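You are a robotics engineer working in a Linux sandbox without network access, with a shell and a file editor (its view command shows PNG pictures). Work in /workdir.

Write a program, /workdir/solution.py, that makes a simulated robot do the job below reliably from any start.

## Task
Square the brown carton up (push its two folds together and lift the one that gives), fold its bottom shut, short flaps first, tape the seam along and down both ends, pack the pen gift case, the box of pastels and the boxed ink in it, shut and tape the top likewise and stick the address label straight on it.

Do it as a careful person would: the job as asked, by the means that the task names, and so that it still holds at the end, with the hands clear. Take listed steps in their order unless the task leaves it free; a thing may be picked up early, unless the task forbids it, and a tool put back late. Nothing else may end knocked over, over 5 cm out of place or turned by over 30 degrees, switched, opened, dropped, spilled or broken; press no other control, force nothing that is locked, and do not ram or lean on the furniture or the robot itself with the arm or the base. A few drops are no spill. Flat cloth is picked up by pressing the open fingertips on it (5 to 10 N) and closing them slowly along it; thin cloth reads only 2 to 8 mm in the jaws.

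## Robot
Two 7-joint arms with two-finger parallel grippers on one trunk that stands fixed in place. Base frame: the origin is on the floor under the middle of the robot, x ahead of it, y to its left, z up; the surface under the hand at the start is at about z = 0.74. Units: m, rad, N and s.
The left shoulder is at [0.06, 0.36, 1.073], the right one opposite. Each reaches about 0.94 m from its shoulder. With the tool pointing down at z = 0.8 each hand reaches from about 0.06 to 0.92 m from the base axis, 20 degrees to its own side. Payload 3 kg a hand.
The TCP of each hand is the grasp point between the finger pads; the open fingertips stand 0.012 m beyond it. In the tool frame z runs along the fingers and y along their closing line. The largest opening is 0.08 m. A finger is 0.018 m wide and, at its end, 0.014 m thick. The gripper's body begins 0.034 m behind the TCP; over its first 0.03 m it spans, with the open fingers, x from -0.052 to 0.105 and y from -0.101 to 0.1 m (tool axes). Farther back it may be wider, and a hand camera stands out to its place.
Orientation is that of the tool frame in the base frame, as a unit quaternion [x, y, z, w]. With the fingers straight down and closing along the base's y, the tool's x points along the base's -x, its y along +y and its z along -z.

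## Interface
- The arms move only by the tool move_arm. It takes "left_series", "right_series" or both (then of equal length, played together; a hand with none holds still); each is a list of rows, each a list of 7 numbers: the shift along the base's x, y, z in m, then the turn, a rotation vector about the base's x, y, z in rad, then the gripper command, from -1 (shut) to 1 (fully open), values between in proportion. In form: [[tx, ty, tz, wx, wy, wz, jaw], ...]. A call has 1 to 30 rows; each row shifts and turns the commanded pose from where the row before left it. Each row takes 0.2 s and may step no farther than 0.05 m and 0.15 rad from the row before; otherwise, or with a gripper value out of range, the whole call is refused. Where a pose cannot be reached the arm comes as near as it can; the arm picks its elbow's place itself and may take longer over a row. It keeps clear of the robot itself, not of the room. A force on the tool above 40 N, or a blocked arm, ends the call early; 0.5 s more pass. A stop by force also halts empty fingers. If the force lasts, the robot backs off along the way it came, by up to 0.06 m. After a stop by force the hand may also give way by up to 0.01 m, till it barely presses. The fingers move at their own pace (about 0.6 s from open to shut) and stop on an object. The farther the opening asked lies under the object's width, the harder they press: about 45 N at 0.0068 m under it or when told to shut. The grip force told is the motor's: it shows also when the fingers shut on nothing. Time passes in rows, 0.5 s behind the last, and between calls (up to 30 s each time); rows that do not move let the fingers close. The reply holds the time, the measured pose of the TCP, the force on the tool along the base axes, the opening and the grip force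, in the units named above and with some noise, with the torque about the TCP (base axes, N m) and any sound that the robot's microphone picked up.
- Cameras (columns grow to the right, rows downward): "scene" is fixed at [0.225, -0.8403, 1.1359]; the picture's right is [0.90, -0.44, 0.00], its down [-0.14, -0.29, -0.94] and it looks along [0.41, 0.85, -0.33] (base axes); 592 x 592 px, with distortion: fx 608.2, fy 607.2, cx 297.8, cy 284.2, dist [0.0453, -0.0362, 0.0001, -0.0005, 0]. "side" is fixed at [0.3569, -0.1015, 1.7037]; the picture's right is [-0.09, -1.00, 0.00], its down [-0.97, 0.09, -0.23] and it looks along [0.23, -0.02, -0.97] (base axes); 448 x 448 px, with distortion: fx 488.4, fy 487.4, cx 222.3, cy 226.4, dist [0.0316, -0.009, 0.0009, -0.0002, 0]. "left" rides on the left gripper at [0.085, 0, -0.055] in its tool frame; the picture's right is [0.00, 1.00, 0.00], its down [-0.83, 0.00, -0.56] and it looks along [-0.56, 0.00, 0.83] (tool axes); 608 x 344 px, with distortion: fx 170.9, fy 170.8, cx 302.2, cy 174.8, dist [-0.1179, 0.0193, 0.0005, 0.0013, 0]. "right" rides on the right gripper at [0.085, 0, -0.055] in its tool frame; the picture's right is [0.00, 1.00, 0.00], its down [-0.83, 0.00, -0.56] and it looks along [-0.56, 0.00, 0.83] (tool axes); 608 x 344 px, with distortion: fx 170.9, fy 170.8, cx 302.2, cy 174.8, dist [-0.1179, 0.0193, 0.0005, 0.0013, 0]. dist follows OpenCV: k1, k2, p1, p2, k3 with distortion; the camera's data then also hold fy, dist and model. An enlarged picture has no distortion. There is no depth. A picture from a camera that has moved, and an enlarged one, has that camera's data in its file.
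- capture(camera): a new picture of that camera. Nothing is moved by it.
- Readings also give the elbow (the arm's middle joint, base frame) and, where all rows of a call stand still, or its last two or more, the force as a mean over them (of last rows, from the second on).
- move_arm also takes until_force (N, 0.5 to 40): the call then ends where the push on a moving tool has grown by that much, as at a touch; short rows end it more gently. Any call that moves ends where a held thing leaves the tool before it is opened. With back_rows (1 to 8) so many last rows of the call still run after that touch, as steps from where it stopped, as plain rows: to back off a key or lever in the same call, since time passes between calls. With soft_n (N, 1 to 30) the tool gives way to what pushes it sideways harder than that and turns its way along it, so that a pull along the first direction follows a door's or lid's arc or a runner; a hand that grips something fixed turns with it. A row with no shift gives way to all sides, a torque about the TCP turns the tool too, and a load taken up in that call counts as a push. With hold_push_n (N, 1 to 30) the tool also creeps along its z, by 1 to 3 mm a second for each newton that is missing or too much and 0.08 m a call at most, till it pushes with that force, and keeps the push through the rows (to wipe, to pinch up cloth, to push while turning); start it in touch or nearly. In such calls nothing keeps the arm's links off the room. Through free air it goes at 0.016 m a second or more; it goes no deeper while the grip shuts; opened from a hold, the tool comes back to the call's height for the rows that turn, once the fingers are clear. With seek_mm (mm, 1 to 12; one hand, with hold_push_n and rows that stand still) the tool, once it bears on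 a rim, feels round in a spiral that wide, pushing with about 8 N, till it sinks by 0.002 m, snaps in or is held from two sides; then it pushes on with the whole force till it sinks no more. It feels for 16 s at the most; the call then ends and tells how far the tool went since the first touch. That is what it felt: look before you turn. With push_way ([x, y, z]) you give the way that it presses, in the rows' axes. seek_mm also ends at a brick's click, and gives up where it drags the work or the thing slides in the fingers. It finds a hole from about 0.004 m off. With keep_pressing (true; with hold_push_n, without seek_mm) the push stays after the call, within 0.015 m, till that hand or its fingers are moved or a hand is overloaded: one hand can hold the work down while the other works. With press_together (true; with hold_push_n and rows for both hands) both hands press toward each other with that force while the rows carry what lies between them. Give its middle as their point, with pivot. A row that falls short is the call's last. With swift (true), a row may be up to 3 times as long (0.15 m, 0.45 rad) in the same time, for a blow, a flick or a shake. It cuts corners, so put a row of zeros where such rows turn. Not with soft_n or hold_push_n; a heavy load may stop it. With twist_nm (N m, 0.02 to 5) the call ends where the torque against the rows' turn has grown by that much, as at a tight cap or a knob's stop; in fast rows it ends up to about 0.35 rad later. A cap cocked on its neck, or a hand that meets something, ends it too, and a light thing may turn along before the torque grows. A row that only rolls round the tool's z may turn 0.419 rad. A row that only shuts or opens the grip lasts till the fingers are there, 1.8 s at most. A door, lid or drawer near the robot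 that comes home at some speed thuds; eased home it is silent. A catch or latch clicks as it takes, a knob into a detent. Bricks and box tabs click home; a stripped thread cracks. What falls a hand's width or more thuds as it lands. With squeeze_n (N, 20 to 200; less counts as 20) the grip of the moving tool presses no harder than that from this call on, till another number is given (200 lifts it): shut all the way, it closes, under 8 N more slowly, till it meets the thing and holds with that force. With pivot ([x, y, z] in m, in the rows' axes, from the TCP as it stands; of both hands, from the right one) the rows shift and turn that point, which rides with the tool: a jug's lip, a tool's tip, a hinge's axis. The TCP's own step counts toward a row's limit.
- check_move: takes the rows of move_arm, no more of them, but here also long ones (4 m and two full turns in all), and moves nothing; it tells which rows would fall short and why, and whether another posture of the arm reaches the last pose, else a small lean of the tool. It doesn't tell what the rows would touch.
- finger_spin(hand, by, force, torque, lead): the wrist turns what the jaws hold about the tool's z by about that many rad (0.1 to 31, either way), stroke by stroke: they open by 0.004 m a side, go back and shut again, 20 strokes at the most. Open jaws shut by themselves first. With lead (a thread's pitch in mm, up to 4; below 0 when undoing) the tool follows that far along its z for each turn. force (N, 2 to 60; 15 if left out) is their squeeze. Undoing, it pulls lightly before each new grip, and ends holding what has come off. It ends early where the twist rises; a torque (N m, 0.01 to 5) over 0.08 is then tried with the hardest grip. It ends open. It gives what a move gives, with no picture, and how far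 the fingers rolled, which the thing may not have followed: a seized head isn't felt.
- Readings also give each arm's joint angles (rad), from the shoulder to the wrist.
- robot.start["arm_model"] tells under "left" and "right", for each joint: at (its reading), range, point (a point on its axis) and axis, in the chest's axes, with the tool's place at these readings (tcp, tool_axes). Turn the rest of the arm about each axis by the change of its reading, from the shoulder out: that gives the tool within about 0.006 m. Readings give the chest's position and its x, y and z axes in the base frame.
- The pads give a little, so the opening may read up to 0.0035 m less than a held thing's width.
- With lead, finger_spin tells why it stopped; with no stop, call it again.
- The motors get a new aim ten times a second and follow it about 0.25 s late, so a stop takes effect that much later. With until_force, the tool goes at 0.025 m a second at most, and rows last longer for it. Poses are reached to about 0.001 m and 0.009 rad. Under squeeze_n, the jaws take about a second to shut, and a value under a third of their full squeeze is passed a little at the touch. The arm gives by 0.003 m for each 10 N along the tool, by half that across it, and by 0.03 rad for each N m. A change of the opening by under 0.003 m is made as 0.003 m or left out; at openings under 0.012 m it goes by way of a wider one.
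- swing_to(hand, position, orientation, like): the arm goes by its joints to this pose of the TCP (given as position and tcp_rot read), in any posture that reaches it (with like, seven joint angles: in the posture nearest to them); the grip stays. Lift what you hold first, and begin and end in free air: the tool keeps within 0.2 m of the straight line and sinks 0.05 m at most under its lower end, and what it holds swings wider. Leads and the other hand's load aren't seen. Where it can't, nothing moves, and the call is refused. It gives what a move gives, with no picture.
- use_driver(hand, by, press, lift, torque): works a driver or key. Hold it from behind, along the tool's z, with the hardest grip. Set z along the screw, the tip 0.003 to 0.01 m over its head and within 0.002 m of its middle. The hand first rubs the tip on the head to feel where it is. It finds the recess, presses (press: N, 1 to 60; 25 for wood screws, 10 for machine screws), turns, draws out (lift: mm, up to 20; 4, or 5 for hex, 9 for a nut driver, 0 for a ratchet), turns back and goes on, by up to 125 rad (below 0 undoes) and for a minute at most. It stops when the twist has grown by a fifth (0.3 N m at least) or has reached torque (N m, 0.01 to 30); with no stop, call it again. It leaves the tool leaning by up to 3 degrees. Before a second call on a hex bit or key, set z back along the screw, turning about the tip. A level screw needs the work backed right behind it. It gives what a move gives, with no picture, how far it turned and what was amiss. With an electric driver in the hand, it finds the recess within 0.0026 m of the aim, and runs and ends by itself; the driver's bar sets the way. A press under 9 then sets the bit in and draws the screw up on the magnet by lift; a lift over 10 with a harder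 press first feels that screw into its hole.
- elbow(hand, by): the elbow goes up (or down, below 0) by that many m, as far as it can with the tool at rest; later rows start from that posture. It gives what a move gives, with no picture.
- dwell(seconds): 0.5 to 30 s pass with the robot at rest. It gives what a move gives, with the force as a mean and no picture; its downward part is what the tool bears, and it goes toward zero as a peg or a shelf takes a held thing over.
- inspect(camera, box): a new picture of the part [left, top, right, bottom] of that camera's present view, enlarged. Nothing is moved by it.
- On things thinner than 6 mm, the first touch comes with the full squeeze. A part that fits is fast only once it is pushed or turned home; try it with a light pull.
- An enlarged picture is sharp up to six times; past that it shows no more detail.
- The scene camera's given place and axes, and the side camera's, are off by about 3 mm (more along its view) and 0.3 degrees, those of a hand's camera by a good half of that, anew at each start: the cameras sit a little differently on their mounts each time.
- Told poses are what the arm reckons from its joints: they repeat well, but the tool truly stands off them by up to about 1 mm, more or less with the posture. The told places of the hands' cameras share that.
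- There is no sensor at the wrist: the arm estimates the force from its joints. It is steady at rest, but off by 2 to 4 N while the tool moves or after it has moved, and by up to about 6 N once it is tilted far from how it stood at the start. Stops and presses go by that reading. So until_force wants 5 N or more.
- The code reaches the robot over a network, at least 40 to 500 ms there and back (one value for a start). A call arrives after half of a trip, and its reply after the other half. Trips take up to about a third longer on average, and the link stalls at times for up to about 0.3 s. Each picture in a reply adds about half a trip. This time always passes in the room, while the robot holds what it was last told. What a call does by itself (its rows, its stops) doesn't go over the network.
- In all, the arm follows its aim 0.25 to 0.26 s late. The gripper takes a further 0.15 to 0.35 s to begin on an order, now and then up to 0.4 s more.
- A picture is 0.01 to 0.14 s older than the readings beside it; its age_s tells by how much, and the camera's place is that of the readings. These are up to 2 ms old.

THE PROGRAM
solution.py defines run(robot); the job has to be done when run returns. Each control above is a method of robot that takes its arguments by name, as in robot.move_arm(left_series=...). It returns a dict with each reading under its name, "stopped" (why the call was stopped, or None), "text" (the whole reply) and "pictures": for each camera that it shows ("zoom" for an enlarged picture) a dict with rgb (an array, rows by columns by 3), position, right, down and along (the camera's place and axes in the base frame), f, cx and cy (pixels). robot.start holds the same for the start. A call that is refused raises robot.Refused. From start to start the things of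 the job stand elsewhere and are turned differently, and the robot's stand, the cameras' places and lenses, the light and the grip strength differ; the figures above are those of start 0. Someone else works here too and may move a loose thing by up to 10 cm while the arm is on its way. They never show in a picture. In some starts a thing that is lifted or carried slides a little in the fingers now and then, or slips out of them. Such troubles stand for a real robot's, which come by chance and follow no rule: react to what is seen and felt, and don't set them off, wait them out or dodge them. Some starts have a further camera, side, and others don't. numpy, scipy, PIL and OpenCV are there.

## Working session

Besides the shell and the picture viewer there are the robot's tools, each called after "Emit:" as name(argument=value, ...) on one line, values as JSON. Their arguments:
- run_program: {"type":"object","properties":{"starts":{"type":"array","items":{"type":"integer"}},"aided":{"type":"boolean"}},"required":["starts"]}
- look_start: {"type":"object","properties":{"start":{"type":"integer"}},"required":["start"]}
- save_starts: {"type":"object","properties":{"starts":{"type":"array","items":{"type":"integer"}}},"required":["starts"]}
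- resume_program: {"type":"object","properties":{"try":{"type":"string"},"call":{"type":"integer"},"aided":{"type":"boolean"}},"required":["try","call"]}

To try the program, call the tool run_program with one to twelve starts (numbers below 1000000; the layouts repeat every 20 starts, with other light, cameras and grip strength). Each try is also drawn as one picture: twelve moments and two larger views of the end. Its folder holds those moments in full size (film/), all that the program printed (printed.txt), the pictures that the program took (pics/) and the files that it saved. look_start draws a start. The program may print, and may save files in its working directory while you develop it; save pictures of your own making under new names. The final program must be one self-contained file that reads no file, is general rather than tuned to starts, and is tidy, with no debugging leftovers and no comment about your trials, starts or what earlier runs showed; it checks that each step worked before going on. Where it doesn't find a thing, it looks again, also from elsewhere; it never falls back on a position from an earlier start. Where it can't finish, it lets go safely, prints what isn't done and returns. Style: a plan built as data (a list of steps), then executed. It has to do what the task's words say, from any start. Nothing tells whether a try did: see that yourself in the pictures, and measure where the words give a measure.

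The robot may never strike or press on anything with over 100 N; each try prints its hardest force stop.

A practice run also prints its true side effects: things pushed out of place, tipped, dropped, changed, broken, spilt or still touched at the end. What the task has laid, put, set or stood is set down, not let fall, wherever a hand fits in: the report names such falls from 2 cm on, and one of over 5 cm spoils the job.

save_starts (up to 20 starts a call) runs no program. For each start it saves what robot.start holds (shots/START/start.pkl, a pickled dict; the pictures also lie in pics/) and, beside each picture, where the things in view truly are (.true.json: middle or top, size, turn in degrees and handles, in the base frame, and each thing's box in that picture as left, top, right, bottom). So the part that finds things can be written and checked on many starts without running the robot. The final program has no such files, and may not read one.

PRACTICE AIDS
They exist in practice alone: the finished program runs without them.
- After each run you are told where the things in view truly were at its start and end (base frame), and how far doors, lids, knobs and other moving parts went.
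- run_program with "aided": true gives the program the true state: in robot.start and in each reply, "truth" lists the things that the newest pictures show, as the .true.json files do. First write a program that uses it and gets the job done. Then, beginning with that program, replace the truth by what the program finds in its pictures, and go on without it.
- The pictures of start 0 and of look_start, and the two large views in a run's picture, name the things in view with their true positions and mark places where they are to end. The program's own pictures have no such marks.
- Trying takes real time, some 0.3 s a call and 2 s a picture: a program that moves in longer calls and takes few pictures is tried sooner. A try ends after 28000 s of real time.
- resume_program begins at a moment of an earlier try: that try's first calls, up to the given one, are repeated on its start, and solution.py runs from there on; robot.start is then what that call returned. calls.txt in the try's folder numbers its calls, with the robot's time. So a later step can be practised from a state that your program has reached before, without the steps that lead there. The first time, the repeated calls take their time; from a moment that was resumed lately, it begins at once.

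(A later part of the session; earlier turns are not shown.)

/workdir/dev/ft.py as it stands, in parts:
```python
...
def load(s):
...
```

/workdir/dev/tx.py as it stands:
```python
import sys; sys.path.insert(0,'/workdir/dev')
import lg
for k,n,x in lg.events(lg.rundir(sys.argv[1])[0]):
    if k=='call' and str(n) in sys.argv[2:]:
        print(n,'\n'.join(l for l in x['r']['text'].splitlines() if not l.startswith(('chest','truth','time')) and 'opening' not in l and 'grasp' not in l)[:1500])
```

```bash
cd /workdir && cat src/e_poses.py
```

```text
# ---------------------------------------------------------------- hand poses

TIP, BACKSTOP = (0, 0, 0.012), (-0.008, 0, 0.009)   # points of the fingers, in the tool's axes

# Squaring, in a frame at the fold that stays down, x along the carton.
SQUARING_YAW = -90
LIFTED = 11                                 # the angle at which the lifted fold stays
SLIDE = 0.11                                # how far the carton is slid along while it rises


def leaned(lean, camera):
    return turn(Y, -lean) @ tool(-Z, camera)


def beside_fold(side, gap, height):
    """Fingers on end beside one of the flat carton's two folds."""
    return touching(vec(FLAT_HALF + side * (FLAT_HALF + gap), 0, height), leaned(9.5 + side / 2, side * X), TIP, 0.05)


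def arc(angle):
    return WIDTH * vec(cos(angle), 0, sin(angle))


def rising_fold(angle):
    return vec(LENGTH, 0, 2 * BOARD) + arc(angle)


def fold_on_fingers(angle, along=0.0, up=0.0):
    """The right fingers' flanks against the rising fold."""
    return touching(rising_fold(angle) + vec(along, 0, up), leaned(np.interp(angle, (40, 85), (10, 35)), X), (-0.0105, 0, -0.018), 0.05)


def fold_under_hand(angle, up=0.0):
    """The right hand's heel on the top wall, with its fingers behind the fold."""
    return touching(rising_fold(angle) + vec(-0.0545, 0, up), leaned(np.interp(angle, (104, 135), (35, 56)), X), (-0.052, 0, -0.05), 0.05)


def backstop(angle, point):
    """The left fingers behind the other fold, which lean away as the wall rises."""
    up = np.interp(angle, (32, 44, 60, 76), (0, 0.0035, 0.0065, 0.014))
    return touching(point + up * Z, leaned(np.interp(angle, (44, 60, 76), (9, 14, 34)), -X), BACKSTOP, 0.05)


# All further poses are in a frame under the carton's middle, x along the carton.
class Quarter(namedtuple("Quarter", "before after axis angle grip roll tilts swing")):
    """A quarter turn between both hands. The left wrist can't point along its arm, so the carton may be swung round meanwhile."""

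    def heading(self, share):
        return turn(Z, self.swing * min(1, 2.5 * share))

    def attitude(self, share):
        return self.heading(share) @ turn(self.axis, share * self.angle)


STAND_UP = Quarter(LYING, BOTTOM_UP, X, -90, vec(0, -0.018, 0.04), 20, (0, 0), 0)
TIP_OVER = Quarter(BOTTOM_UP.flaps(90, 90), ON_END, Y, 90, vec(-0.02, 0, 0.01), -50, (33, 0), -30)
SET_UPRIGHT = Quarter(ON_END, UPRIGHT, Y, 90, vec(-0.034, 0, 0.018), -78, (0, 8), 0)


def clamp(side, quarter, gap, share=0.0, lift=0.0):
    """Fingertips on two opposite walls, at a share of the quarter turn."""
    Q, tilt = quarter.attitude(share), np.interp(share, (0, 0.4, 1), (quarter.tilts[0] * (side < 0), 0, quarter.tilts[1]))
    out, camera = side * Q @ quarter.axis, Q @ turn(quarter.axis, quarter.roll) @ Z
    point = (depth(quarter.before.centred() @ Q.T) + lift) * Z + Q @ quarter.grip + (quarter.axis @ (HALF_L, HALF_W, 0) + gap) * out
    return touching(point, tool(-cos(tilt) * out - sin(tilt) * camera, cos(tilt) * camera - sin(tilt) * out), (0.008, 0, 0.0115), 0.035)


def level_lookout(side, quarter):
    out = side * quarter.heading(1) @ quarter.axis
    return Pose((quarter.axis @ (HALF_L, HALF_W, 0) + 0.07) * out + 0.3 * Z, tool(-out, Z), 0.08)


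def flap_point(hinge, angle, radius, thickness):
    """(outward, up) of a point on a flap, from its wall's line and the carton's middle."""
    return thickness * cos(angle) - radius * sin(angle), hinge + radius * cos(angle) + thickness * sin(angle)


def on_short_flap(side, shape, angle, up=0.0):
    """One finger behind a short flap, the other outside the carton."""
    out, height = flap_point(SHORT_HINGE, angle, np.interp(angle, (0, 90, 135), (0.06, 0.043, 0.038)), 0.0096)
    width = np.interp(angle, (10, 65), (0.014, 0.08))
    point = vec(side * (HALF_L - BOARD / 2 + out), -0.035 if shape.lower == OPEN else -0.01, shape.middle + height + up)
    R = leaned((side > 0) * np.interp(angle, (10, 70), (8, 4)), -Y)
    return touching(point, R, (0, -side * np.sign(R[0, 1]) * (width / 2 + 0.007), 0.005), width)


def on_long_flap(side, shape, angle, up=0.0, away=0.0, inside=False):
    """Both fingers on the outside of a long flap, or on its inside."""
    face = -1 if inside else 1
    out, height = flap_point(LONG_HINGE, angle, np.interp(-angle if inside else angle, (-85, -50, 0, 90), (0.064, 0.056, 0.056, 0.046)), 0.0076 * face)
    lean = 20 if inside else np.interp(angle, (-45, -15), (26, 22))
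    point = vec(side * 0.04, side * (HALF_W - BOARD / 2 + out + away), shape.middle + height + up)
    return touching(point, turn(X, -side * lean) @ tool(-Z, side * Y), (-0.003 * face, 0, 0.0055), 0.08)


def astride_flaps(shape, angle, along, up=0.0):
    """One of the left fingers on each long flap."""
    out, height = flap_point(LONG_HINGE, angle, 0.052, BOARD / 2)
    width = min(2 * (HALF_W - BOARD / 2 + out), 0.08) if along > 0 else 0.06
    return touching(vec(along, 0, shape.middle + height + up), leaned(-8 if along > 0 else 10, X), TIP, width)


BESIDE_GUN = Pose(vec(-0.015, -0.2, TRAVEL), down(0), 0.08)


def gun_at(shape, along, up, lean, aside=0.0):
    """The right hand's pose that has the gun's roller there, from the middle of the carton's top."""
    toward_roller, toward_blade = vec(-sin(lean), 0, -cos(lean)), vec(-cos(lean), 0, sin(lean))
    R = np.stack([toward_roller, toward_blade, np.cross(toward_roller, toward_blade)], 1)
    return Pose(vec(along, aside, shape.middle + SHUT_END + up) + R @ (GUN_GRIP.p - GUN_ROLLER), R @ GUN_GRIP.R, 0.0)


def gun_beside(shape):
    return gun_at(shape, 0, 0.1, 0, 0.12)


def gun_balls(pose):
    R = pose.R @ GUN_GRIP.R.T
    return np.c_[pose.p + (GUN_BALLS[:, :3] - GUN_GRIP.p) @ R.T, GUN_BALLS[:, 3]]


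def on_gun(up=0.0, width=0.055, back=0.0):
    """In the frame of the lying gun."""
    return Pose(GUN_GRIP.p + vec(-back, 0, GUN_HEIGHT + up), GUN_GRIP.R, width)


def carrying_gun(spot, table):
    """In the base frame: the gun as it lies at that spot, but raised, drawn back and well over the table."""
    return Pose(vec(0.45, max(spot.y, table.right + 0.16), TRAVEL), spot.R @ GUN_GRIP.R, 0.0)


OVER_ENDS = [(0.135, 0.0, 0.08), (0.135, 0.04, 0.12)]


def over_end(side, shape, along, aside, up):
    """A hand's camera beyond an end of the carton, looking back at it."""
    return Pose(vec(side * along, side * aside, shape.middle + SHUT_END + up), down(90 - 90 * side), 0.08)


LABEL_ASIDE = -0.022                        # from the seam; the leaflet shows the label on one flap
LABEL_PUSHES = (0, 0.02, 0.03, 0.04, 0.05)  # how far the carton may be pushed away to give the left wrist room


def at_near_end(gap, up=0.0):
    return touching(vec(HALF_L + gap, 0, 0.068 + up), leaned(-8, X), (-0.009, 0, 0.012), 0.08)


def label_hand(point, way, width, slant=41):
    """The left fingers one over the other, slanting down along a way."""
    return Pose(point, tool(cos(slant) * way - sin(slant) * Z, np.cross(Z, way)), width)


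def at_feeder(ahead, up, width=0.0):
    """In the frame of the label on its feeder."""
    return label_hand(vec(ahead, 0, FEEDER[2] + up), X, width)


def laying_label(along, up, slant=41, width=0.0):
    return label_hand(vec(along, LABEL_ASIDE, 2 * SHUT_END + up), -X, width, slant)


# The label's free end comes down first. Then the lower finger slides out from under the other end.
LAYING = [laying_label(*place) for place in ((0.02, 0.12), (0.018, 0.082), (0.03, 0.066), (0.042, 0.048), (0.05, 0.032), (0.052, 0.026))]
LEAVING = [laying_label(*place, 0.008) for place in ((0.066, 0.026, 46), (0.078, 0.03, 51), (0.082, 0.05, 58))]


def dabbing(along, up):
    return touching(vec(along, 0, 2 * SHUT_END + up), down(0), TIP, 0.03)


# Packing. A good is taken near its end, slantwise, so that its other end hangs low in the carton.
Packing = namedtuple("Packing", "end above pitch place yaw")
PACKING = {"pen case": Packing(0.066, 0.004, 13, vec(-0.047, 0.021, 0.069), 10),
           "pastels": Packing(0.036, 0.004, 25, vec(0.045, -0.017, 0.069), -170),
           "ink": Packing(0.0, -0.008, 0, vec(-0.003, -0.016, 0.075), 0)}


def on_good(name, size):
    """In the good's frame."""
    end, above, pitch = PACKING[name][:3]
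    return Pose(vec(-end, 0, size[2] + above), leaned(pitch, X), size[1] + 0.022)


def in_carton(name):
    return Pose(PACKING[name].place, down(PACKING[name].yaw), 0.0)


# A thing is slid over the table between the fingers, or under their tips.
Hold = namedtuple("Hold", "hand pose pinch")


def holds_on_flat(hand, way):
    """The two hands stand side by side when the flat carton has turned half of the way."""
    side, across = SIDES[hand], -90 - (way[0].yaw + way[-1].yaw) / 2
    points = [np.clip((offset + side * 0.125) * turn(Z, across) @ X, (-1, -0.1, 0), (1, 0.1, 0)) + 0.02 * Z for offset in (0.03, 0)]
    return [Hold(hand, Pose(point, down(across + 90 - side * camera), 0.02), False) for point in points for camera in (90, 110, 125, 70)]


def on_flap(shape):
    return Hold("right", Pose(vec(0, HALF_W - BOARD / 2, shape.middle + OPEN_END - 0.018), down(0), 0.05), True)


def holds_on(name, size):
    if name == GUN:
        return [Hold("right", on_gun(back=0.01), True)]
    length, width, height = size
    if height > width:
        holds = [(Pose(height * Z, down(0), width + 0.022), True)]
    else:
        holds = [(Pose((height + 0.002) * Z, down(0), width + 0.022), True), (Pose((height + TIP[2]) * Z, down(90), 0.045), False)]
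    holds += [(Pose(vec(0.012 - length / 2, 0, max(height - 0.012, 0.024)), leaned(lean, camera), width + 0.016), True)
              for lean, camera in ((0, X), (25, X), (50, X), (0, -X), (25, -X))]
    return [Hold(hand, Pose(turn(Z, yaw) @ pose.p, turn(Z, yaw) @ pose.R, pose.width), pinch)
            for pose, pinch in holds for hand in HANDS for yaw in range(0, 360, 90 if length == width else 180)]
```

```bash
cd /workdir && cat src/f_room.py; python dev/lg.py 140_start176 -e | head -80
```

```text
# ---------------------------------------------------------------- room to work

Solid = namedtuple("Solid", "middle R half")
Slide = namedtuple("Slide", "room name way hold")
MARGIN, SCANT = 0.012, 0.006                # room that is sought, and room that will do


def solid(spot, low, high, lean=0.0):
    R = spot.R @ turn(Y, lean)
    return Solid(spot.world([0, 0, 0]) + R @ (vec(*low) + high) / 2, R, (vec(*high) - low) / 2)


def solids_of(name, thing):
    if name == GUN:
        boxes = [((-0.058, -0.012, 0), (0.075, 0.03, 0.046)), ((0.075, -0.032, 0), (0.185, 0.082, 0.058)), ((0.185, -0.055, 0), (0.25, 0.01, 0.058))]
    elif name == FLAT:
        boxes = [((-FLAT_HALF, -OPEN_END, 0), (FLAT_HALF, OPEN_END, 0.008))]
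    elif name == CARTON:
        boxes = [((-HALF_L, -HALF_W, 0), (HALF_L, HALF_W, SHUT_END + OPEN_END)), ((-HALF_L, -HALF_W - FLAP, 0.09), (HALF_L, HALF_W + FLAP, 0.12))]
    else:
        boxes = [(vec(*thing.size) * (-0.5, -0.5, 0), vec(*thing.size) * (0.5, 0.5, 1))]
    return [solid(thing.spot, *box) for box in boxes]


def placed(spot, balls):
    return np.c_[spot.world(balls[:, :3]), balls[:, 3]]


def clearance(balls, solids):
    """The least distance between balls and solids; below 0 where they overlap."""
    gaps = [1.0]
    for middle, R, half in solids:
        beyond = abs((balls[:, :3] - middle) @ R) - half
        gaps.append((np.linalg.norm(np.maximum(beyond, 0), axis=1) + np.minimum(beyond.max(1), 0) - balls[:, 3]).min())
    return min(gaps)


def face_balls(faces, spacing=0.03):
    """Faces as a net of points."""
    nets = []
    for corner, next_a, _, next_b in faces:
        a, b = (np.linspace(corner * 0, end - corner, 2 + int(np.linalg.norm(end - corner) / spacing)) for end in (next_a, next_b))
        nets.append((corner + a[:, None] + b).reshape(-1, 3))
    points = np.vstack(nets)
    return np.c_[points, np.zeros(len(points))]


FLAT_BALLS = face_balls(FLAT_FACES[-1:])


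def descent_balls(pose):
    return np.vstack([hand_balls(shifted(pose, up * Z)) for up in (0, 0.035, 0.07)])


def hand_room(hand, pose, spots, solids):
    """The least room that a hand has in a pose, and above it, in each of these frames. A degree of the wrist's range counts as 2 mm."""
    balls = descent_balls(pose)
    turned = max(abs(nearest(spot.yaw + bearing(pose.R[:, 0]) - MIDDLE_BEARING[hand], 0)) for spot in spots)
    bent = min(wrist_bend(hand, spot, pose) for spot in spots)
    return min(clearance(np.vstack([placed(spot, balls) for spot in spots]), solids), 0.002 * min(145 - turned, bent + 36),
               *(reach_margin(hand, spot, [pose]) for spot in spots))


def clear_of_other_hand(hand, spots):
    return all(spot.distance(Spot(*pose.p)) > 0.32 for other, pose in PARKED.items() if other != hand for spot in spots)


def gun_room(gun, carton):
    """The room between the carton and the hand that lays the gun down."""
    return clearance(placed(gun, descent_balls(on_gun())), solids_of(CARTON, Thing(carton))[:1])


def gun_place(gun, carton):
    """Where the gun is laid down: at its spot, or a little farther from the carton."""
    return max((gun.moved(0, -by) for by in (0, 0.01, 0.02, 0.03)), key=lambda spot: min(gun_room(spot, carton), MARGIN))


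def packed_before(name):
    return list(GOODS)[:list(GOODS).index(name)] if name in GOODS else []


class Sweep:
    """The space that a part of the job takes, in its own frame."""

    def __init__(self, left=(), right=(), faces=(), gun=()):
        self.poses = {"left": list(left), "right": [*right, *gun]}
        self.foreign = np.vstack([*map(hand_balls, left), *map(gun_balls, gun)])  # to the right arm
        balls = np.vstack([self.foreign, *map(hand_balls, self.poses["right"]), *map(face_balls, faces)])
        self.balls = balls[balls[:, 2] - balls[:, 3] < LEAFLET[2]]
        self.low = self.balls[self.balls[:, 2] - self.balls[:, 3] < 0.08]

    def reach(self, spot):
        return min(reach_margin(hand, spot, poses) for hand, poses in self.poses.items() if poses)


def turning_sweep(quarters):
    ways, faces, heading = {hand: [] for hand in HANDS}, [], np.eye(3)
    for quarter in quarters:
        for hand, way in both(clamp, *[(quarter, *case) for case in ((0.025, 0), (0, 0), (0, 0.5), (0, 1), (0.025, 1))]).items():
            ways[hand] += [Pose(heading @ pose.p, heading @ pose.R, pose.width) for pose in way]
        faces += [resting(quarter.before.centred() @ (heading @ quarter.attitude(share)).T) for share in (0, 0.33, 0.67, 1)]
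        heading = heading @ quarter.heading(1)
    return ways, faces


def squaring_sweep():
    ways, faces = turning_sweep([STAND_UP])
    along = (SLIDE + LENGTH / 2) * X
    return Sweep([beside_fold(-1, 0.016, 0.002), backstop(86, vec(SLIDE, 0, 0.006)), *[shifted(pose, along) for pose in ways["left"]]],
                 [beside_fold(1, 0.016, 0.002), *[fold_on_fingers(*case) for case in ((LIFTED, 0.02), (32, 0), (50, 0.3 * SLIDE), (64, SLIDE), (86, SLIDE))],
                  shifted(fold_under_hand(122), SLIDE * X), *[shifted(pose, along) for pose in ways["right"]]],
                 [FLAT_FACES + FLAT_HALF * X, *[part + along for part in faces]])


def working_sweep():
    ways, faces = turning_sweep([TIP_OVER, SET_UPRIGHT])
    shapes = (BOTTOM_UP, UPRIGHT)
    for more in (both(on_short_flap, *product(shapes, (-15, 146))), both(on_long_flap, *product(shapes, (-15, 90))),
                 both(on_long_flap, (UPRIGHT, -95, 0, 0.024), (UPRIGHT, -132, 0, 0, True)),
                 both(over_end, *[(shape, *place) for shape in shapes for place in OVER_ENDS])):
        ways = {hand: ways[hand] + more[hand] for hand in HANDS}
    taping = ((-0.135, 0.1, -8), (-0.135, -0.05, -8), (0.1, 0.005, 50), (0.126, 0.005, 68), (0.126, -0.04, 68), (0.135, -0.043, 42))
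    left = [*(astride_flaps(shape, *case) for shape in shapes for case in ((35, 0.04, 0.05), (90, 0.04), (90, -0.065))),
            *(shifted(in_carton(name), up * Z) for name in GOODS for up in (0, 0.1)), *(shifted(pose, -np.median(LABEL_PUSHES) * X) for pose in LAYING + LEAVING)]
    return Sweep(ways["left"] + left, ways["right"],
                 faces + [UPRIGHT.flaps(SPLAYED, 0).faces()], [gun_at(shape, *place) for shape in shapes for place in taping])


class Room:
    """What stands on the table, and where the work fits in."""

    def __init__(self, table, leaflet, label):
        self.table, self.label = table, label
        half = vec(*FEEDER) / 2
        self.fixed = [solid(leaflet.moved(-0.013), (0, -0.26, 0), (0.15, 0.26, np.hypot(LEAFLET[0], LEAFLET[2])), np.degrees(np.arctan2(LEAFLET[0], LEAFLET[2]))),
                      solid(label.moved(0.026), half * (-1, -1, 0), half * (1, 1, 2)),
                      solid(label, (-LABEL[0] / 2, -LABEL[1] / 2, FEEDER[2] - 0.004), (0, LABEL[1] / 2, FEEDER[2] + 0.002))]
        self.loose = {}
        self.vain = []                      # frames in which the hand did not get down to a good

    def besides(self, *names):
        return self.fixed + [part for name, thing in self.loose.items() if name not in names for part in solids_of(name, thing)]

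    def margin_at(self, sweep, spot):
        """The least room to spare: to the fixed things, to the arms' reach and to the right shoulder."""
        foreign = np.vstack([placed(spot, sweep.foreign), *(np.r_[wrist, WRIST_RADIUS] for wrist in wrists("left", spot, sweep.poses["left"]))])
        return min(clearance(placed(spot, sweep.balls), self.fixed), sweep.reach(spot) + MARGIN, shoulder_room(foreign))

    def best_spot(self, sweep, spots, near):
        """Of these spots, one with room to spare that has few loose things in the way."""
        loose = [solids_of(name, self.loose[name]) for name in (GUN, *GOODS)]

        def merit(spot):
            low = placed(spot, sweep.low)
            gaps = np.array([clearance(low, parts) for parts in loose])
            return 10 * min(self.margin_at(sweep, spot), 0.025) + 0.5 * np.minimum(gaps, 0.02).sum() - 0.2 * spot.distance(near)

        return max(spots, key=merit)

    def working_spot(self, sweep, gun):
        grid = product(np.arange(0.12, 0.28, 0.015), np.arange(0.28, 0.58, 0.02), range(200, 221, 5))
        spots = [Spot(self.table.front + x, self.table.left - y, yaw) for x, y, yaw in grid]
        roomy = [spot for spot in spots if gun_room(gun.moved(0, -0.02), spot) > MARGIN]
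        return self.best_spot(sweep, roomy or spots, Spot(0.5, self.table.left - 0.43, 0))

    def squaring_spot(self, sweep, working):
        grid = product(np.arange(0.12, 0.24, 0.015), np.arange(0.18, 0.46, 0.015))
        spots = [Spot(self.table.front + x, self.table.left - y, SQUARING_YAW) for x, y in grid]
        return self.best_spot(sweep, spots, Spot(working.x, self.table.left - 0.26, 0))

    def drag_way(self, start, end):
        """Spots on a way for the flat carton that keeps it clear of other things."""
        solids, end = self.besides(GUN, FLAT), end._replace(yaw=nearest(end.yaw, start.yaw))

        def way(share, turned, nearer):
            x, y, _ = start.toward(end, share)
            via = Spot(max(x - nearer, self.table.front + 0.08), y, start.toward(end, turned).yaw)
            return [a.toward(b, part) for a, b in ((start, via), (via, end)) for part in (0.25, 0.5, 0.75, 1)]

        ways = [way(*choice) for choice in product((0.5, 1, 0), (0.5, 0, 1), (0, 0.04))]
        return max(ways, key=lambda spots: sum(min(clearance(placed(spot, FLAT_BALLS), solids), 0.015) for spot in spots))

    def drag_holds(self, way):
        solids = self.besides(FLAT)
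        return [max(holds_on_flat(hand, way), key=lambda hold: min(hand_room(hold.hand, hold.pose, way, solids), MARGIN)) for hand in HANDS]

    def novelty(self, spot):
        """How far a frame is from those in which the hand was stopped."""
        return min((spot.distance(other) + 0.001 * abs(nearest(spot.yaw - other.yaw, 0)) - MARGIN for other in self.vain), default=1.0)

    def grasp(self, name, good, carton):
        """The frame in which the left hand best takes a good to pack it, and the room that it has there."""
        solids = self.besides(FLAT, CARTON, name, *packed_before(name)) + solids_of(CARTON, Thing(carton))
        spots = [good.spot.moved(yaw=yaw) for yaw in range(0, 360, symmetry(good))]
        rooms = [(spot, min(hand_room("left", on_good(name, good.size), [spot], solids), self.novelty(spot))) for spot in spots]
        return max(rooms, key=lambda room: min(room[1], MARGIN) - 1e-5 * abs(nearest(room[0].yaw - 130, 0)))

    def room_of(self, name, thing, busy, carton):
        """How well a loose thing stands: clear of the work, and so that it can be packed."""
        room = clearance(busy, solids_of(name, thing))
        return room if name == GUN or room < 0 else min(room, self.grasp(name, thing, carton)[1])

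    def claimed(self, name, busy, carton):
        """The space that a thing has to keep clear of: that of the work, and of the hand at the goods that are packed before it."""
        goods = {other: self.loose[other] for other in packed_before(name) if other in self.loose}
        return np.vstack([busy, *(placed(self.grasp(other, good, carton)[0], descent_balls(on_good(other, good.size))) for other, good in goods.items())])

    def parking(self, name, busy, carton):
        """The shortest slide that gives a loose thing room, or else the most room. It has no way if none would help."""
        thing, solids = self.loose[name], self.besides(name)
        best = Slide(self.room_of(name, thing, busy, carton), name, None, None)
        outline = np.vstack([face_balls(block(-half, half) + middle - TABLE * Z) for middle, _, half in solids_of(name, thing._replace(spot=BASE))])
        steps = np.arange(-0.24, 0.25, 0.02)
        for x, y, yaw in sorted(product(steps, steps, (0, -25, 25, -50, 50)), key=lambda move: np.hypot(*move[:2]) + 0.001 * abs(move[2])):
            end = Spot(thing.spot.x + x, thing.spot.y + y, thing.spot.yaw + yaw)
            inset = min(self.table.inset(part.middle) for part in solids_of(name, thing._replace(spot=end)))
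            if inset < 0.035:
                continue
            room = min(self.room_of(name, thing._replace(spot=end), busy, carton), inset / 6 if name == GUN else MARGIN)
            if room > best.room:
                way = [thing.spot.toward(end, share) for share in (0, 0.25, 0.5, 0.75, 1)]
                gaps = [clearance(placed(spot, outline), solids) for spot in way]
                room = min(room, gaps[-1], min(gaps[1:]) + MARGIN - min(gaps[0], SCANT), MARGIN)
                slides = [Slide(min(room, hand_room(hold.hand, hold.pose, way, solids) + SCANT), name, way, hold)
                          for hold in holds_on(name, thing.size) if clear_of_other_hand(hold.hand, way)]
                best = max([best, *slides], key=lambda slide: slide.room)
            if best.room >= MARGIN:
                break
        return best

    def clearing(self, busy, carton, wanted):
        """The slides that give the gun and the goods the room that is wanted."""
        before, plans, goods = self.loose, [], [name for name in GOODS if name in self.loose]
        for order in permutations(goods):
            self.loose, slides = dict(before), []
            for name in (GUN, *order):
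                claimed = self.claimed(name, busy, carton)
                if self.room_of(name, self.loose[name], claimed, carton) < wanted and (slide := self.parking(name, claimed, carton)).way:
                    self.loose[name] = self.loose[name]._replace(spot=slide.way[-1])
                    slides.append(slide)
            rooms = [self.room_of(name, self.loose[name], busy, carton) for name in goods]
            plans.append((min(rooms + [slide.room for slide in slides]), slides))
            if plans[-1][0] >= wanted:
                break
        self.loose = before
        return max(plans, key=lambda plan: plan[0])[1]
== /workdir/runs/140_start176
## 0 [0] step (0, 'look over the table')
## 10 [15] step (1, 'make room')
   12 find pen case ((.502,.075,88.0),(.155,.042,.026))
   14 find pastels ((.597,.124,94.2),(.092,.052,.024))
   16 find ink ((.634,.029,169.3),(.048,.048,.052))
   18 find tape gun ((.539,-.594,10.4),None)
   18 working_spot  (.531,-.229,215)
   18 squaring_spot  (.531,-.059,-90)
   18 clearing  [('tape gun', '(.539,-.594,10.4)', '(.719,-.634,10.4)', 'right', True), ('pastels', '(.597,.124,94.2)', '(.597,.124,144.2)', 'left', True), ('ink', '(.634,.029,169.3)', '(.594,.049,144.3)', 'left', True)]
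   21 hover tape gun (.539,-.594,10.8)
   30 find tape gun ((.718,-.633,10.4),None)
   33 hover pastels (.596,.123,94.3)
## 40 [90] trouble ('make room', 'left hand out of reach, approached as far as the arm can: row 5 (row 5: joint 5, 6 at its end (1 is at the shoulder); short by 0.023 m and 0.0 rad)')
## 43 [93] trouble ('back off', 'left hand out of reach, approached as far as the arm can: row 1 (row 1: joint 5, 6 at its end (1 is at the shoulder); short by 0.007 m and 0.0 rad)')
## 45 [95] trouble ('make room', 'left hand out of reach, approached as far as the arm can: row 1 (row 1: joint 5, 6 at its end (1 is at the shoulder); short by 0.025 m and 0.105 rad)')
## 48 [98] trouble ('back off', 'left hand out of reach, approached as far as the arm can: row 1 (row 1: joint 5, 6 at its end (1 is at the shoulder); short by 0.007 m and 0.0 rad)')
## 50 [100] trouble ('make room', 'left hand out of reach, approached as far as the arm can: row 1 (row 1: joint 5, 6 at its end (1 is at the shoulder); short by 0.024 m and 0.105 rad)')
## 53 [102] trouble ('back off', 'left hand out of reach, approached as far as the arm can: row 1 (row 1: joint 5, 6 at its end (1 is at the shoulder); short by 0.007 m and 0.0 rad)')
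## 55 [104] trouble ('make room', 'left hand out of reach, approached as far as the arm can: row 1 (row 1: joint 5, 6 at its end (1 is at the shoulder); short by 0.023 m and 0.105 rad)')
## 58 [107] trouble ('back off', 'left hand out of reach, approached as far as the arm can: row 1 (row 1: joint 5, 6 at its end (1 is at the shoulder); short by 0.007 m and 0.0 rad)')
## 60 [109] trouble ('make room', 'left hand out of reach, approached as far as the arm can: row 1 (row 1: joint 5, 6 at its end (1 is at the shoulder); short by 0.023 m and 0.105 rad)')
## 63 [112] trouble ('back off', 'left hand out of reach, approached as far as the arm can: row 2 (row 2: joint 5, 6 at its end (1 is at the shoulder); short by 0.009 m and 0.017 rad)')
## 65 [114] trouble ('let go', 'left hand out of reach, approached as far as the arm can: row 2 (row 2: joint 5, 6 at its end (1 is at the shoulder); short by 0.034 m and 0.0 rad)')
```

```bash
cd /workdir && cat tmp/t25.py; python dev/tx.py 140_start176 31 32 33 34 35 36 37 38 39 40 41 42 43 | cut -c1-400 | head -150; ls runs/140_start176 runs/140_start176/film
```

```text
import sys; sys.path.insert(0,'/workdir/dev')
import lg,glob,numpy as np
for d in sorted(sum((glob.glob(f'/workdir/runs/{r}*') for r in sys.argv[1:]),[])):
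    c=[(n,x) for k,n,x in lg.events(d) if k=='call' and 'lay_label' in [q[0] for q in x['chain']]]
    for n,x in c[-2:-1]:
        r=x['r']; print(d.split('/')[-1][:3],d[-2:],n,'L',lg.I(np.array(r['left_position'])*1000),np.round(r['left_joint angles'],1).tolist(),lg.I(np.array(r['left_elbow'])*1000),'R',np.round(r['right_joint angles'],1).tolist(),lg.I(np.array(r['right_elbow'])*1000))
31 left_position: [0.5945, 0.1577, 0.9996]
left_tcp_rot: [0.667, 0.713, -0.148, 0.159]
left_contact_force: [1.6, 0.7, -1.7]
left_torque: [-0.16, 0.27, 0.19]
left_joint angles: [0.201, 0.103, 0.08, 2.185, 0.585, 0.785, -1.63]
left_elbow: [0.1709, 0.3311, 1.379]
right_position: [0.4201, -0.5603, 1.0798]
right_tcp_rot: [-0.174, 0.985, 0.002, 0.002]
right_contact_force: [0.4, -0.5, 1.5]
right_torque: [0.11, 0.03, -0.02]
right_joint angles: [-0.147, -0.447, -0.337, 2.48, -0.154, 1.089, -0.73]
right_elbow: [-0.01, -0.3768, 1.392]
left joints allow a turn about the tool's z of: [1.92, -3.665]
right joints allow a turn about the tool's z of: [2.967, -3.665]
32 left_position: [0.594, 0.1579, 0.8433]
left_tcp_rot: [0.666, 0.713, -0.148, 0.159]
left_contact_force: [1.6, -0.2, -1.6]
left_torque: [-0.05, 0.29, 0.12]
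left_joint angles: [0.169, 0.414, 0.154, 2.196, 0.785, 0.497, -1.888]
left_elbow: [0.2569, 0.3139, 1.3299]
right_position: [0.4204, -0.5602, 1.0798]
right_tcp_rot: [-0.174, 0.985, 0.002, 0.002]
right_contact_force: [0.4, -0.8, 0.9]
right_torque: [-0.03, 0.08, -0.02]
right_joint angles: [-0.147, -0.445, -0.337, 2.48, -0.154, 1.089, -0.73]
right_elbow: [-0.0088, -0.377, 1.392]
left joints allow a turn about the tool's z of: [2.967, -4.014]
33 taken
34 left_position: [0.593, 0.156, 0.8439]
left_tcp_rot: [0.665, 0.714, -0.147, 0.16]
left_contact_force: [-0.1, 0.6, -2.6]
left_torque: [-0.17, 0.13, 0.16]
left_joint angles: [0.173, 0.412, 0.155, 2.197, 0.785, 0.494, -1.883]
left_elbow: [0.2559, 0.3131, 1.3301]
right_position: [0.4203, -0.5601, 1.0799]
right_tcp_rot: [-0.174, 0.985, 0.002, 0.002]
right_contact_force: [0.1, -0.8, 1.0]
right_torque: [-0.04, 0.06, -0.02]
right_joint angles: [-0.147, -0.445, -0.337, 2.48, -0.154, 1.089, -0.73]
right_elbow: [-0.0088, -0.377, 1.392]
left joints allow a turn about the tool's z of: [2.967, -4.014]
35 left_position: [0.5929, 0.1562, 0.7639]
left_tcp_rot: [0.666, 0.714, -0.147, 0.16]
left_contact_force: [1.0, -0.1, -2.3]
left_torque: [0.01, 0.01, 0.09]
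left_joint angles: [0.124, 0.616, 0.222, 2.129, 0.873, 0.368, -2.019]
left_elbow: [0.3039, 0.311, 1.2841]
right_position: [0.4203, -0.5602, 1.0798]
right_tcp_rot: [-0.174, 0.985, 0.002, 0.002]
right_contact_force: [0.2, -0.9, 1.0]
right_torque: [-0.03, 0.05, -0.03]
right_joint angles: [-0.147, -0.445, -0.337, 2.48, -0.154, 1.089, -0.73]
right_elbow: [-0.0088, -0.377, 1.392]
left joints allow a turn about the tool's z of: [2.967, -4.189]
36 left_position: [0.5927, 0.1561, 0.764]
left_tcp_rot: [0.666, 0.713, -0.148, 0.159]
left_contact_force: [0.9, -0.2, -2.0]
left_mean force: [1.05, -0.08, -2.1]
left_torque: [0.04, 0.01, 0.08]
left_joint angles: [0.126, 0.616, 0.222, 2.129, 0.871, 0.368, -2.019]
left_elbow: [0.304, 0.311, 1.2851]
right_position: [0.4203, -0.5601, 1.0799]
right_tcp_rot: [-0.174, 0.985, 0.002, 0.002]
right_contact_force: [0.2, -0.9, 1.0]
right_mean force: [0.2, -0.9, 1.03]
right_torque: [-0.05, 0.02, -0.02]
right_joint angles: [-0.147, -0.445, -0.337, 2.48, -0.154, 1.089, -0.73]
right_elbow: [-0.0088, -0.377, 1.392]
left joints allow a turn about the tool's z of: [2.967, -4.189]
37 left_position: [0.5689, 0.1437, 0.7638]
left_tcp_rot: [0.301, 0.929, -0.066, 0.207]
left_contact_force: [-0.7, 1.2, -0.6]
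left_torque: [0.08, -0.08, 0.0]
left_joint angles: [0.3, 0.654, 0.237, 2.025, 2.068, -0.086, -2.253]
left_elbow: [0.2991, 0.266, 1.275]
right_position: [0.4203, -0.5601, 1.0799]
right_tcp_rot: [-0.174, 0.985, 0.002, 0.002]
right_contact_force: [-0.3, -0.1, 1.3]
right_torque: [-0.17, 0.06, 0.08]
right_joint angles: [-0.147, -0.445, -0.337, 2.48, -0.154, 1.089, -0.73]
right_elbow: [-0.0088, -0.377, 1.392]
left joints allow a turn about the tool's z of: [1.745, -5.236]
38 left_position: [0.5687, 0.1435, 0.7638]
left_tcp_rot: [0.301, 0.928, -0.066, 0.207]
left_contact_force: [-1.1, 2.0, -0.2]
left_mean force: [-1.27, 1.92, -0.19]
left_torque: [0.01, -0.08, 0.0]
left_joint angles: [0.3, 0.654, 0.239, 2.026, 2.066, -0.086, -2.253]
left_elbow: [0.2991, 0.266, 1.275]
right_position: [0.4203, -0.5601, 1.0799]
right_tcp_rot: [-0.174, 0.985, 0.002, 0.002]
right_contact_force: [-0.2, -0.2, 1.4]
right_mean force: [-0.24, -0.25, 1.36]
right_torque: [-0.16, 0.05, 0.1]
right_joint angles: [-0.147, -0.445, -0.337, 2.48, -0.154, 1.089, -0.73]
right_elbow: [-0.0088, -0.377, 1.392]
left joints allow a turn about the tool's z of: [1.745, -5.236]
39 left_position: [0.5692, 0.143, 0.8233]
left_tcp_rot: [0.301, 0.928, -0.066, 0.207]
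left_contact_force: [-0.2, 1.7, -0.1]
left_torque: [-0.09, -0.08, -0.02]
left_joint angles: [-0.122, 0.639, 0.717, 2.058, 1.92, -0.328, -2.241]
left_elbow: [0.303, 0.3349, 1.2891]
right_position: [0.4203, -0.5601, 1.0799]
right_tcp_rot: [-0.174, 0.985, 0.002, 0.002]
right_contact_force: [0.4, -0.7, 1.3]
right_torque: [-0.03, 0.1, 0.25]
right_joint angles: [-0.147, -0.445, -0.337, 2.48, -0.154, 1.089, -0.73]
right_elbow: [-0.0088, -0.377, 1.392]
left joints allow a turn about the tool's z of: [1.571, -5.236]
40 left_position: [0.5693, 0.1435, 0.977]
left_tcp_rot: [0.3, 0.929, -0.064, 0.209]
left_contact_force: [0.9, -0.2, -0.1]
left_torque: [0.14, -0.14, 0.04]
left_joint angles: [-0.176, 0.401, 0.677, 1.831, 2.84, -0.572, -3.142]
left_elbow: [0.2489, 0.341, 1.3388]
left hand out of reach, approached as far as the arm can: row 5 (row 5: joint 5, 6 at its end (1 is at the shoulder); short by 0.023 m and 0.0 rad)
right_position: [0.4206, -0.5599, 1.0798]
right_tcp_rot: [-0.174, 0.985, 0.002, 0.002]
right_contact_force: [-0.2, -1.3, 0.6]
right_torque: [0.07, 0.13, 0.09]
right_joint angles: [-0.145, -0.445, -0.335, 2.48, -0.154, 1.089, -0.728]
right_elbow: [-0.0088, -0.377, 1.392]
left joints allow a turn about the tool's z of: [0.524, -5.236]
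41 taken
42 left_position: [0.5678, 0.1441, 0.9798]
left_tcp_rot: [0.3, 0.929, -0.064, 0.209]
left_contact_force: [-1.3, 1.3, -1.1]
left_torque: [0.04, -0.33, -0.03]
left_joint angles: [-0.185, 0.394, 0.684, 1.836, 2.845, -0.574, -3.145]
left_elbow: [0.2471, 0.3422, 1.34]
left hand out of reach, approached as far as the arm can: row 1 (row 1: joint 5, 6 at its end (1 is at the shoulder); short by 0.007 m and 0.0 rad)
right_position: [0.4207, -0.5602, 1.09]
right_tcp_rot: [-0.174, 0.985, 0.002, 0.002]
right_contact_force: [-0.5, -1.1, -0.5]
right_torque: [-0.04, 0.0, -0.01]
right_joint angles: [-0.145, -0.454, -0.332, 2.461, -0.152, 1.117, -0.728]
right_elbow: [-0.012, -0.3769, 1.3909]
left joints allow a turn about the tool's z of: [0.524, -5.236]
right joints allow a turn about the tool's z of: [2.967, -3.665]
43 left_position: [0.5693, 0.1454, 0.9804]
left_tcp_rot: [0.3, 0.928, -0.066, 0.212]
left_contact_force: [-0.6, -0.2, -1.1]
left_torque: [0.14, -0.28, 0.03]
left_joint angles: [-0.199, 0.393, 0.693, 1.838, 2.852, -0.567, -3.156]
left_elbow: [0.2462, 0.3441, 1.341]
left hand out of reach, approached as far as the arm can: row 1 (row 1: joint 5, 6 at its end (1 is at the shoulder); short by 0.007 m and 0.0 rad)
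right_position: [0.4265, -0.567, 1.0942]
right_tcp_rot: [-0.174, 0.985, 0.002, 0.002]
right_contact_force: [-1.3, -1.4, -1.1]
runs/140_start176:
calls.pkl
calls.txt
film
film.png
pics
printed.txt
solution.py
state00.pkl
state01.pkl

runs/140_start176/film:
00_0s.png
01_15s.png
02_27s.png
03_55s.png
04_67s.png
05_83s.png
06_90s.png
07_95s.png
08_100s.png
09_108s.png
10_112s.png
11_115s.png
```

```bash
cd /workdir && cat dev/pv.py; cat dev/go; python - <<'E'
import pickle
s=pickle.load(open('shots/0/start.pkl','rb'))
import pprint
pprint.pprint(s['arm_model']['left'])
E
```

```text
"""helpers: load program, states and views of a run"""
import sys,glob,json,pickle; sys.path.insert(0,'/workdir/dev'); import mk; S=mk.load(); globals().update({k:v for k,v in S.__dict__.items() if k[0]!='_'})
from PIL import Image
def rd(r): return sorted(glob.glob(f'/workdir/runs/{r}*'))[0]
def state(r,i):
    class U(pickle.Unpickler):
        def persistent_load(s,k): return None if k=='robot' else getattr(S,k)
    return U(open(f'{rd(r)}/state{i:02d}.pkl','rb')).load()[2]
def pic(f):
    p=json.load(open(f[:-4]+'.json')); p['rgb']=np.array(Image.open(f).convert('RGB')); return p
def view(r,n,job=None):
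    f=glob.glob(f'{rd(r)}/pics/{int(n):03d}_*.png')[0]; h='left' if 'left' in f else 'right'
    return View(pic(f),job.eyes.table_colour[h] if job else None)
def show(v):
    c=v.colours+v.table_colour; g=c[...,2]-(c[...,0]-c[...,1])/3
    return (np.exp(np.dstack([g+c[...,0],g,g-c[...,1]]))).clip(0,255).astype('u1')
def draw(im,v,faces,col=(255,0,0)):
    for q in v.project(faces): cv2.polylines(im,[np.round(q.clip(-9999,9999)).astype('i4')],True,col,1)
    return im
def save(ims,f='/workdir/tmp/v.png',cols=2):
    while len(ims)%cols: ims.append(ims[0]*0)
    Image.fromarray(np.vstack([np.hstack(ims[i:i+cols]) for i in range(0,len(ims),cols)])).save(f)
import lg
def picno(r):
    """call number -> picture file, for captures"""
    d=rd(r); fs=sorted((f for f in glob.glob(d+'/pics/*.png') if not f.split('/')[-1].startswith('000')),key=lambda f:int(f.split('/')[-1].split('_')[0]))
    caps=[n for k,n,x in lg.events(d) if k=='call' and x['name'] in('capture','inspect')]
    return dict(zip(caps,fs[len(fs)-len(caps):]))
def views(r,calls,job):
    m=picno(r); out=[]; last=None
    for k,n,x in lg.events(rd(r)):
        if k=='start': last=x
        if k=='call' and 'left_position' in x['r']: last=x['r']
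        if k=='call' and n in calls:
            h='left' if 'left' in m[n] else 'right'; job.body.readings=last
            v=View(pic(m[n]),job.eyes.table_colour[h],np.vstack([hand_balls(job.body.pose(o)) for o in HANDS])); v.position+=job.body.pose(h).R@job.eyes.offset[h]; out.append(v)
    return out
def crop(im,v,p,w=100,h=70,f=1.5):
    u=v.project(vec(*p)).astype(int).clip((w,h),(700-w,460-h)); return cv2.resize(im[u[1]-h:u[1]+h,u[0]-w:u[0]+w],None,fx=f,fy=f)
#!/usr/bin/env python3
# go [plain] | go [from=RUN:STEP] [last=N] [stop=1] [snap=1]
import sys,glob,pickle
sys.path.insert(0,'/workdir/dev'); import mk
o=dict(a.split('=') if '=' in a else (a,1) for a in sys.argv[1:])
src=mk.source()
import lint; bad=lint.lint(); assert not bad,bad
if 'plain' not in o:
    res=None
    if 'from' in o:
        r,s=o['from'].split(':'); d=glob.glob(f'/workdir/runs/{r}*')[0]; res=f'{d}/state{int(s):02d}.pkl'
        f=open(d+'/calls.pkl','rb')
        while True:
            k,n,x=pickle.load(f)
            if k=='step' and x[0]==int(s): print('resume',d.split('/')[-1],'call',n,x); break
    src+=open('/workdir/dev/hook.py').read()+f"\nRESUME={res!r}; LAST={int(o.get('last',99))}; STOP_AT_TROUBLE={int(o.get('stop',0))}; SNAP={int(o.get('snap',0))}; AS={int(o.get('as',0))}\n"
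if 'exp' in o: src+=f"AT={int(o.get('at',0))}\n"+open(o['exp']).read()
compile(src,'solution.py','exec'); open('/workdir/solution.py','w').write(src)
{'at': [0.32655, 0.26721, 0.05288, 1.68738, -0.01536, 1.18682, 0.38362],
 'axis': [[0.0, 0.0, -1.0],
          [0.3208, 0.9471, 0.0],
          [-0.2502, 0.0847, -0.9645],
          [0.3686, 0.9295, -0.014],
          [-0.8601, 0.3468, 0.3741],
          [0.374, 0.9274, 0.0003],
          [-0.0006, -0.0001, 1.0]],
 'point': [[0.06, 0.36, 0.0],
           [0.06, 0.36, 0.0],
           [0.139, 0.3332, 0.3048],
           [0.2129, 0.3036, 0.283],
           [0.5723, 0.1601, 0.2159],
           [0.5723, 0.1601, 0.2159],
           [0.654, 0.1272, 0.1089]],
 'range': [[-2.86234, 2.86234],
           [-1.72788, 1.72788],
           [-2.86234, 2.86234],
           [0.10472, 3.03687],
           [-2.86234, 2.86234],
           [-0.57596, 3.12414],
           [-3.64774, 2.07694]],
 'slides': [False, False, False, False, False, False, False],
 'tcp': [0.654, 0.1272, 0.0089],
 'tool_axes': [[-1.0, -0.0003, -0.0006],
               [-0.0003, 1.0, 0.0001],
               [0.0006, 0.0001, -1.0]]}
```

```bash
cd /workdir && python dev/lg.py 140_start163 -e | sed -n '/step (11/,$p' | cut -c1-260 | head -90
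```

```text
## 271 [553] step (11, 'open the top wide')
   271 observe True (.464,-.251,219.9) (89.1,(.554,2.9))
   281 observe True (.464,-.251,221.3) (89.2,(-75.6,-77.2))
## 281 [576] step (12, 'pack the pen case')
   281 observe True (.464,-.251,221.3) (89.2,(-75.5,-77.3))
   283 find ink ((.493,.021,266.5),(.048,.048,.052))
   285 find pastels ((.543,.151,156.4),(.092,.052,.024))
   287 find pen case ((.381,.050,69.4),(.155,.042,.026))
   287 clearing  []
   290 hover pen case (.379,.048,70.2)
## 294 [600] trouble ('pack the pen case', 'stopped in row 5 (left hand): the held thing left the tool; the commanded pose is now the measured one')
   301 observe True (.464,-.251,220.9) (90.1,(-77.4,-77.4))
   303 find ink ((.496,.022,183.2),(.048,.048,.052))
   305 find pastels ((.543,.151,156.4),(.092,.052,.024))
   307 find pen case ((.343,.026,71.8),(.155,.042,.026))
   307 clearing  []
   310 hover pen case (.343,.026,71.8)
## 324 [657] step (13, 'pack the pastels')
   324 observe True (.464,-.251,221.0) (89.9,(-77.0,-77.5))
   326 find ink ((.496,.022,2.0),(.048,.048,.052))
   328 find pastels ((.543,.151,156.2),(.092,.052,.024))
   328 clearing  []
   331 hover pastels (.542,.153,337.0)
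## 345 [704] step (14, 'pack the ink')
   345 observe True (.462,-.250,220.3) (90.5,(-77.0,-77.3))
   347 find ink ((.495,.023,183.4),(.048,.048,.052))
   347 clearing  []
   350 hover ink (.495,.023,180.9)
## 354 [721] trouble ('pack the ink', 'stopped in row 5 (left hand): the held thing left the tool; the commanded pose is now the measured one')
   361 observe True (.462,-.249,220.3) (90.4,(-77.4,-77.8))
   363 find ink ((.542,.022,186.1),(.048,.048,.052))
   363 clearing  [('ink', '(.542,.022,186.1)', '(.502,.062,186.1)', 'left', True)]
   366 hover ink (.542,.022,186.1)
   375 find ink ((.503,.061,183.4),(.048,.048,.052))
   378 hover ink (.503,.061,183.1)
## 391 [819] step (15, "fold the top's short flaps")
   391 observe True (.462,-.249,220.3) (90.6,(-76.7,-77.5))
   402 observe True (.461,-.248,220.1) (91.2,(-77.2,-77.6))
## 402 [857] step (16, "fold the top's long flaps")
   402 observe True (.461,-.248,220.1) (91.2,(-77.2,-77.7))
## 407 [872] trouble ("fold the top's long flaps", 'stopped in row 4 (left hand): the force on the tool passed its limit at 56 N (the readings are from after the stop); the commanded pose is now the measured one')
   414 observe True (.471,-.263,216.0) (90.1,(-51.9,-83.4))
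## 419 [895] trouble ("fold the top's long flaps", 'stopped in row 4 (left hand): the force on the tool passed its limit at 55 N (the readings are from after the stop); the commanded pose is now the measured one')
   426 observe True (.466,-.255,211.9) (90.1,(-83.8,-52.9))
## 431 [917] trouble ("fold the top's long flaps", 'stopped in row 4 (left hand): the force on the tool passed its limit at 62 N (the readings are from after the stop); the commanded pose is now the measured one')
   438 observe True (.472,-.269,208.1) (89.7,(-56.0,-81.3))
## 443 [940] trouble ("fold the top's long flaps", 'stopped in row 4 (left hand): the force on the tool passed its limit at 59 N (the readings are from after the stop); the commanded pose is now the measured one')
   450 observe True (.469,-.262,203.7) (91.2,(-80.0,-55.9))
## 455 [961] trouble ("fold the top's long flaps", 'stopped in row 4 (left hand): the force on the tool passed its limit at 54 N (the readings are from after the stop); the commanded pose is now the measured one')
```

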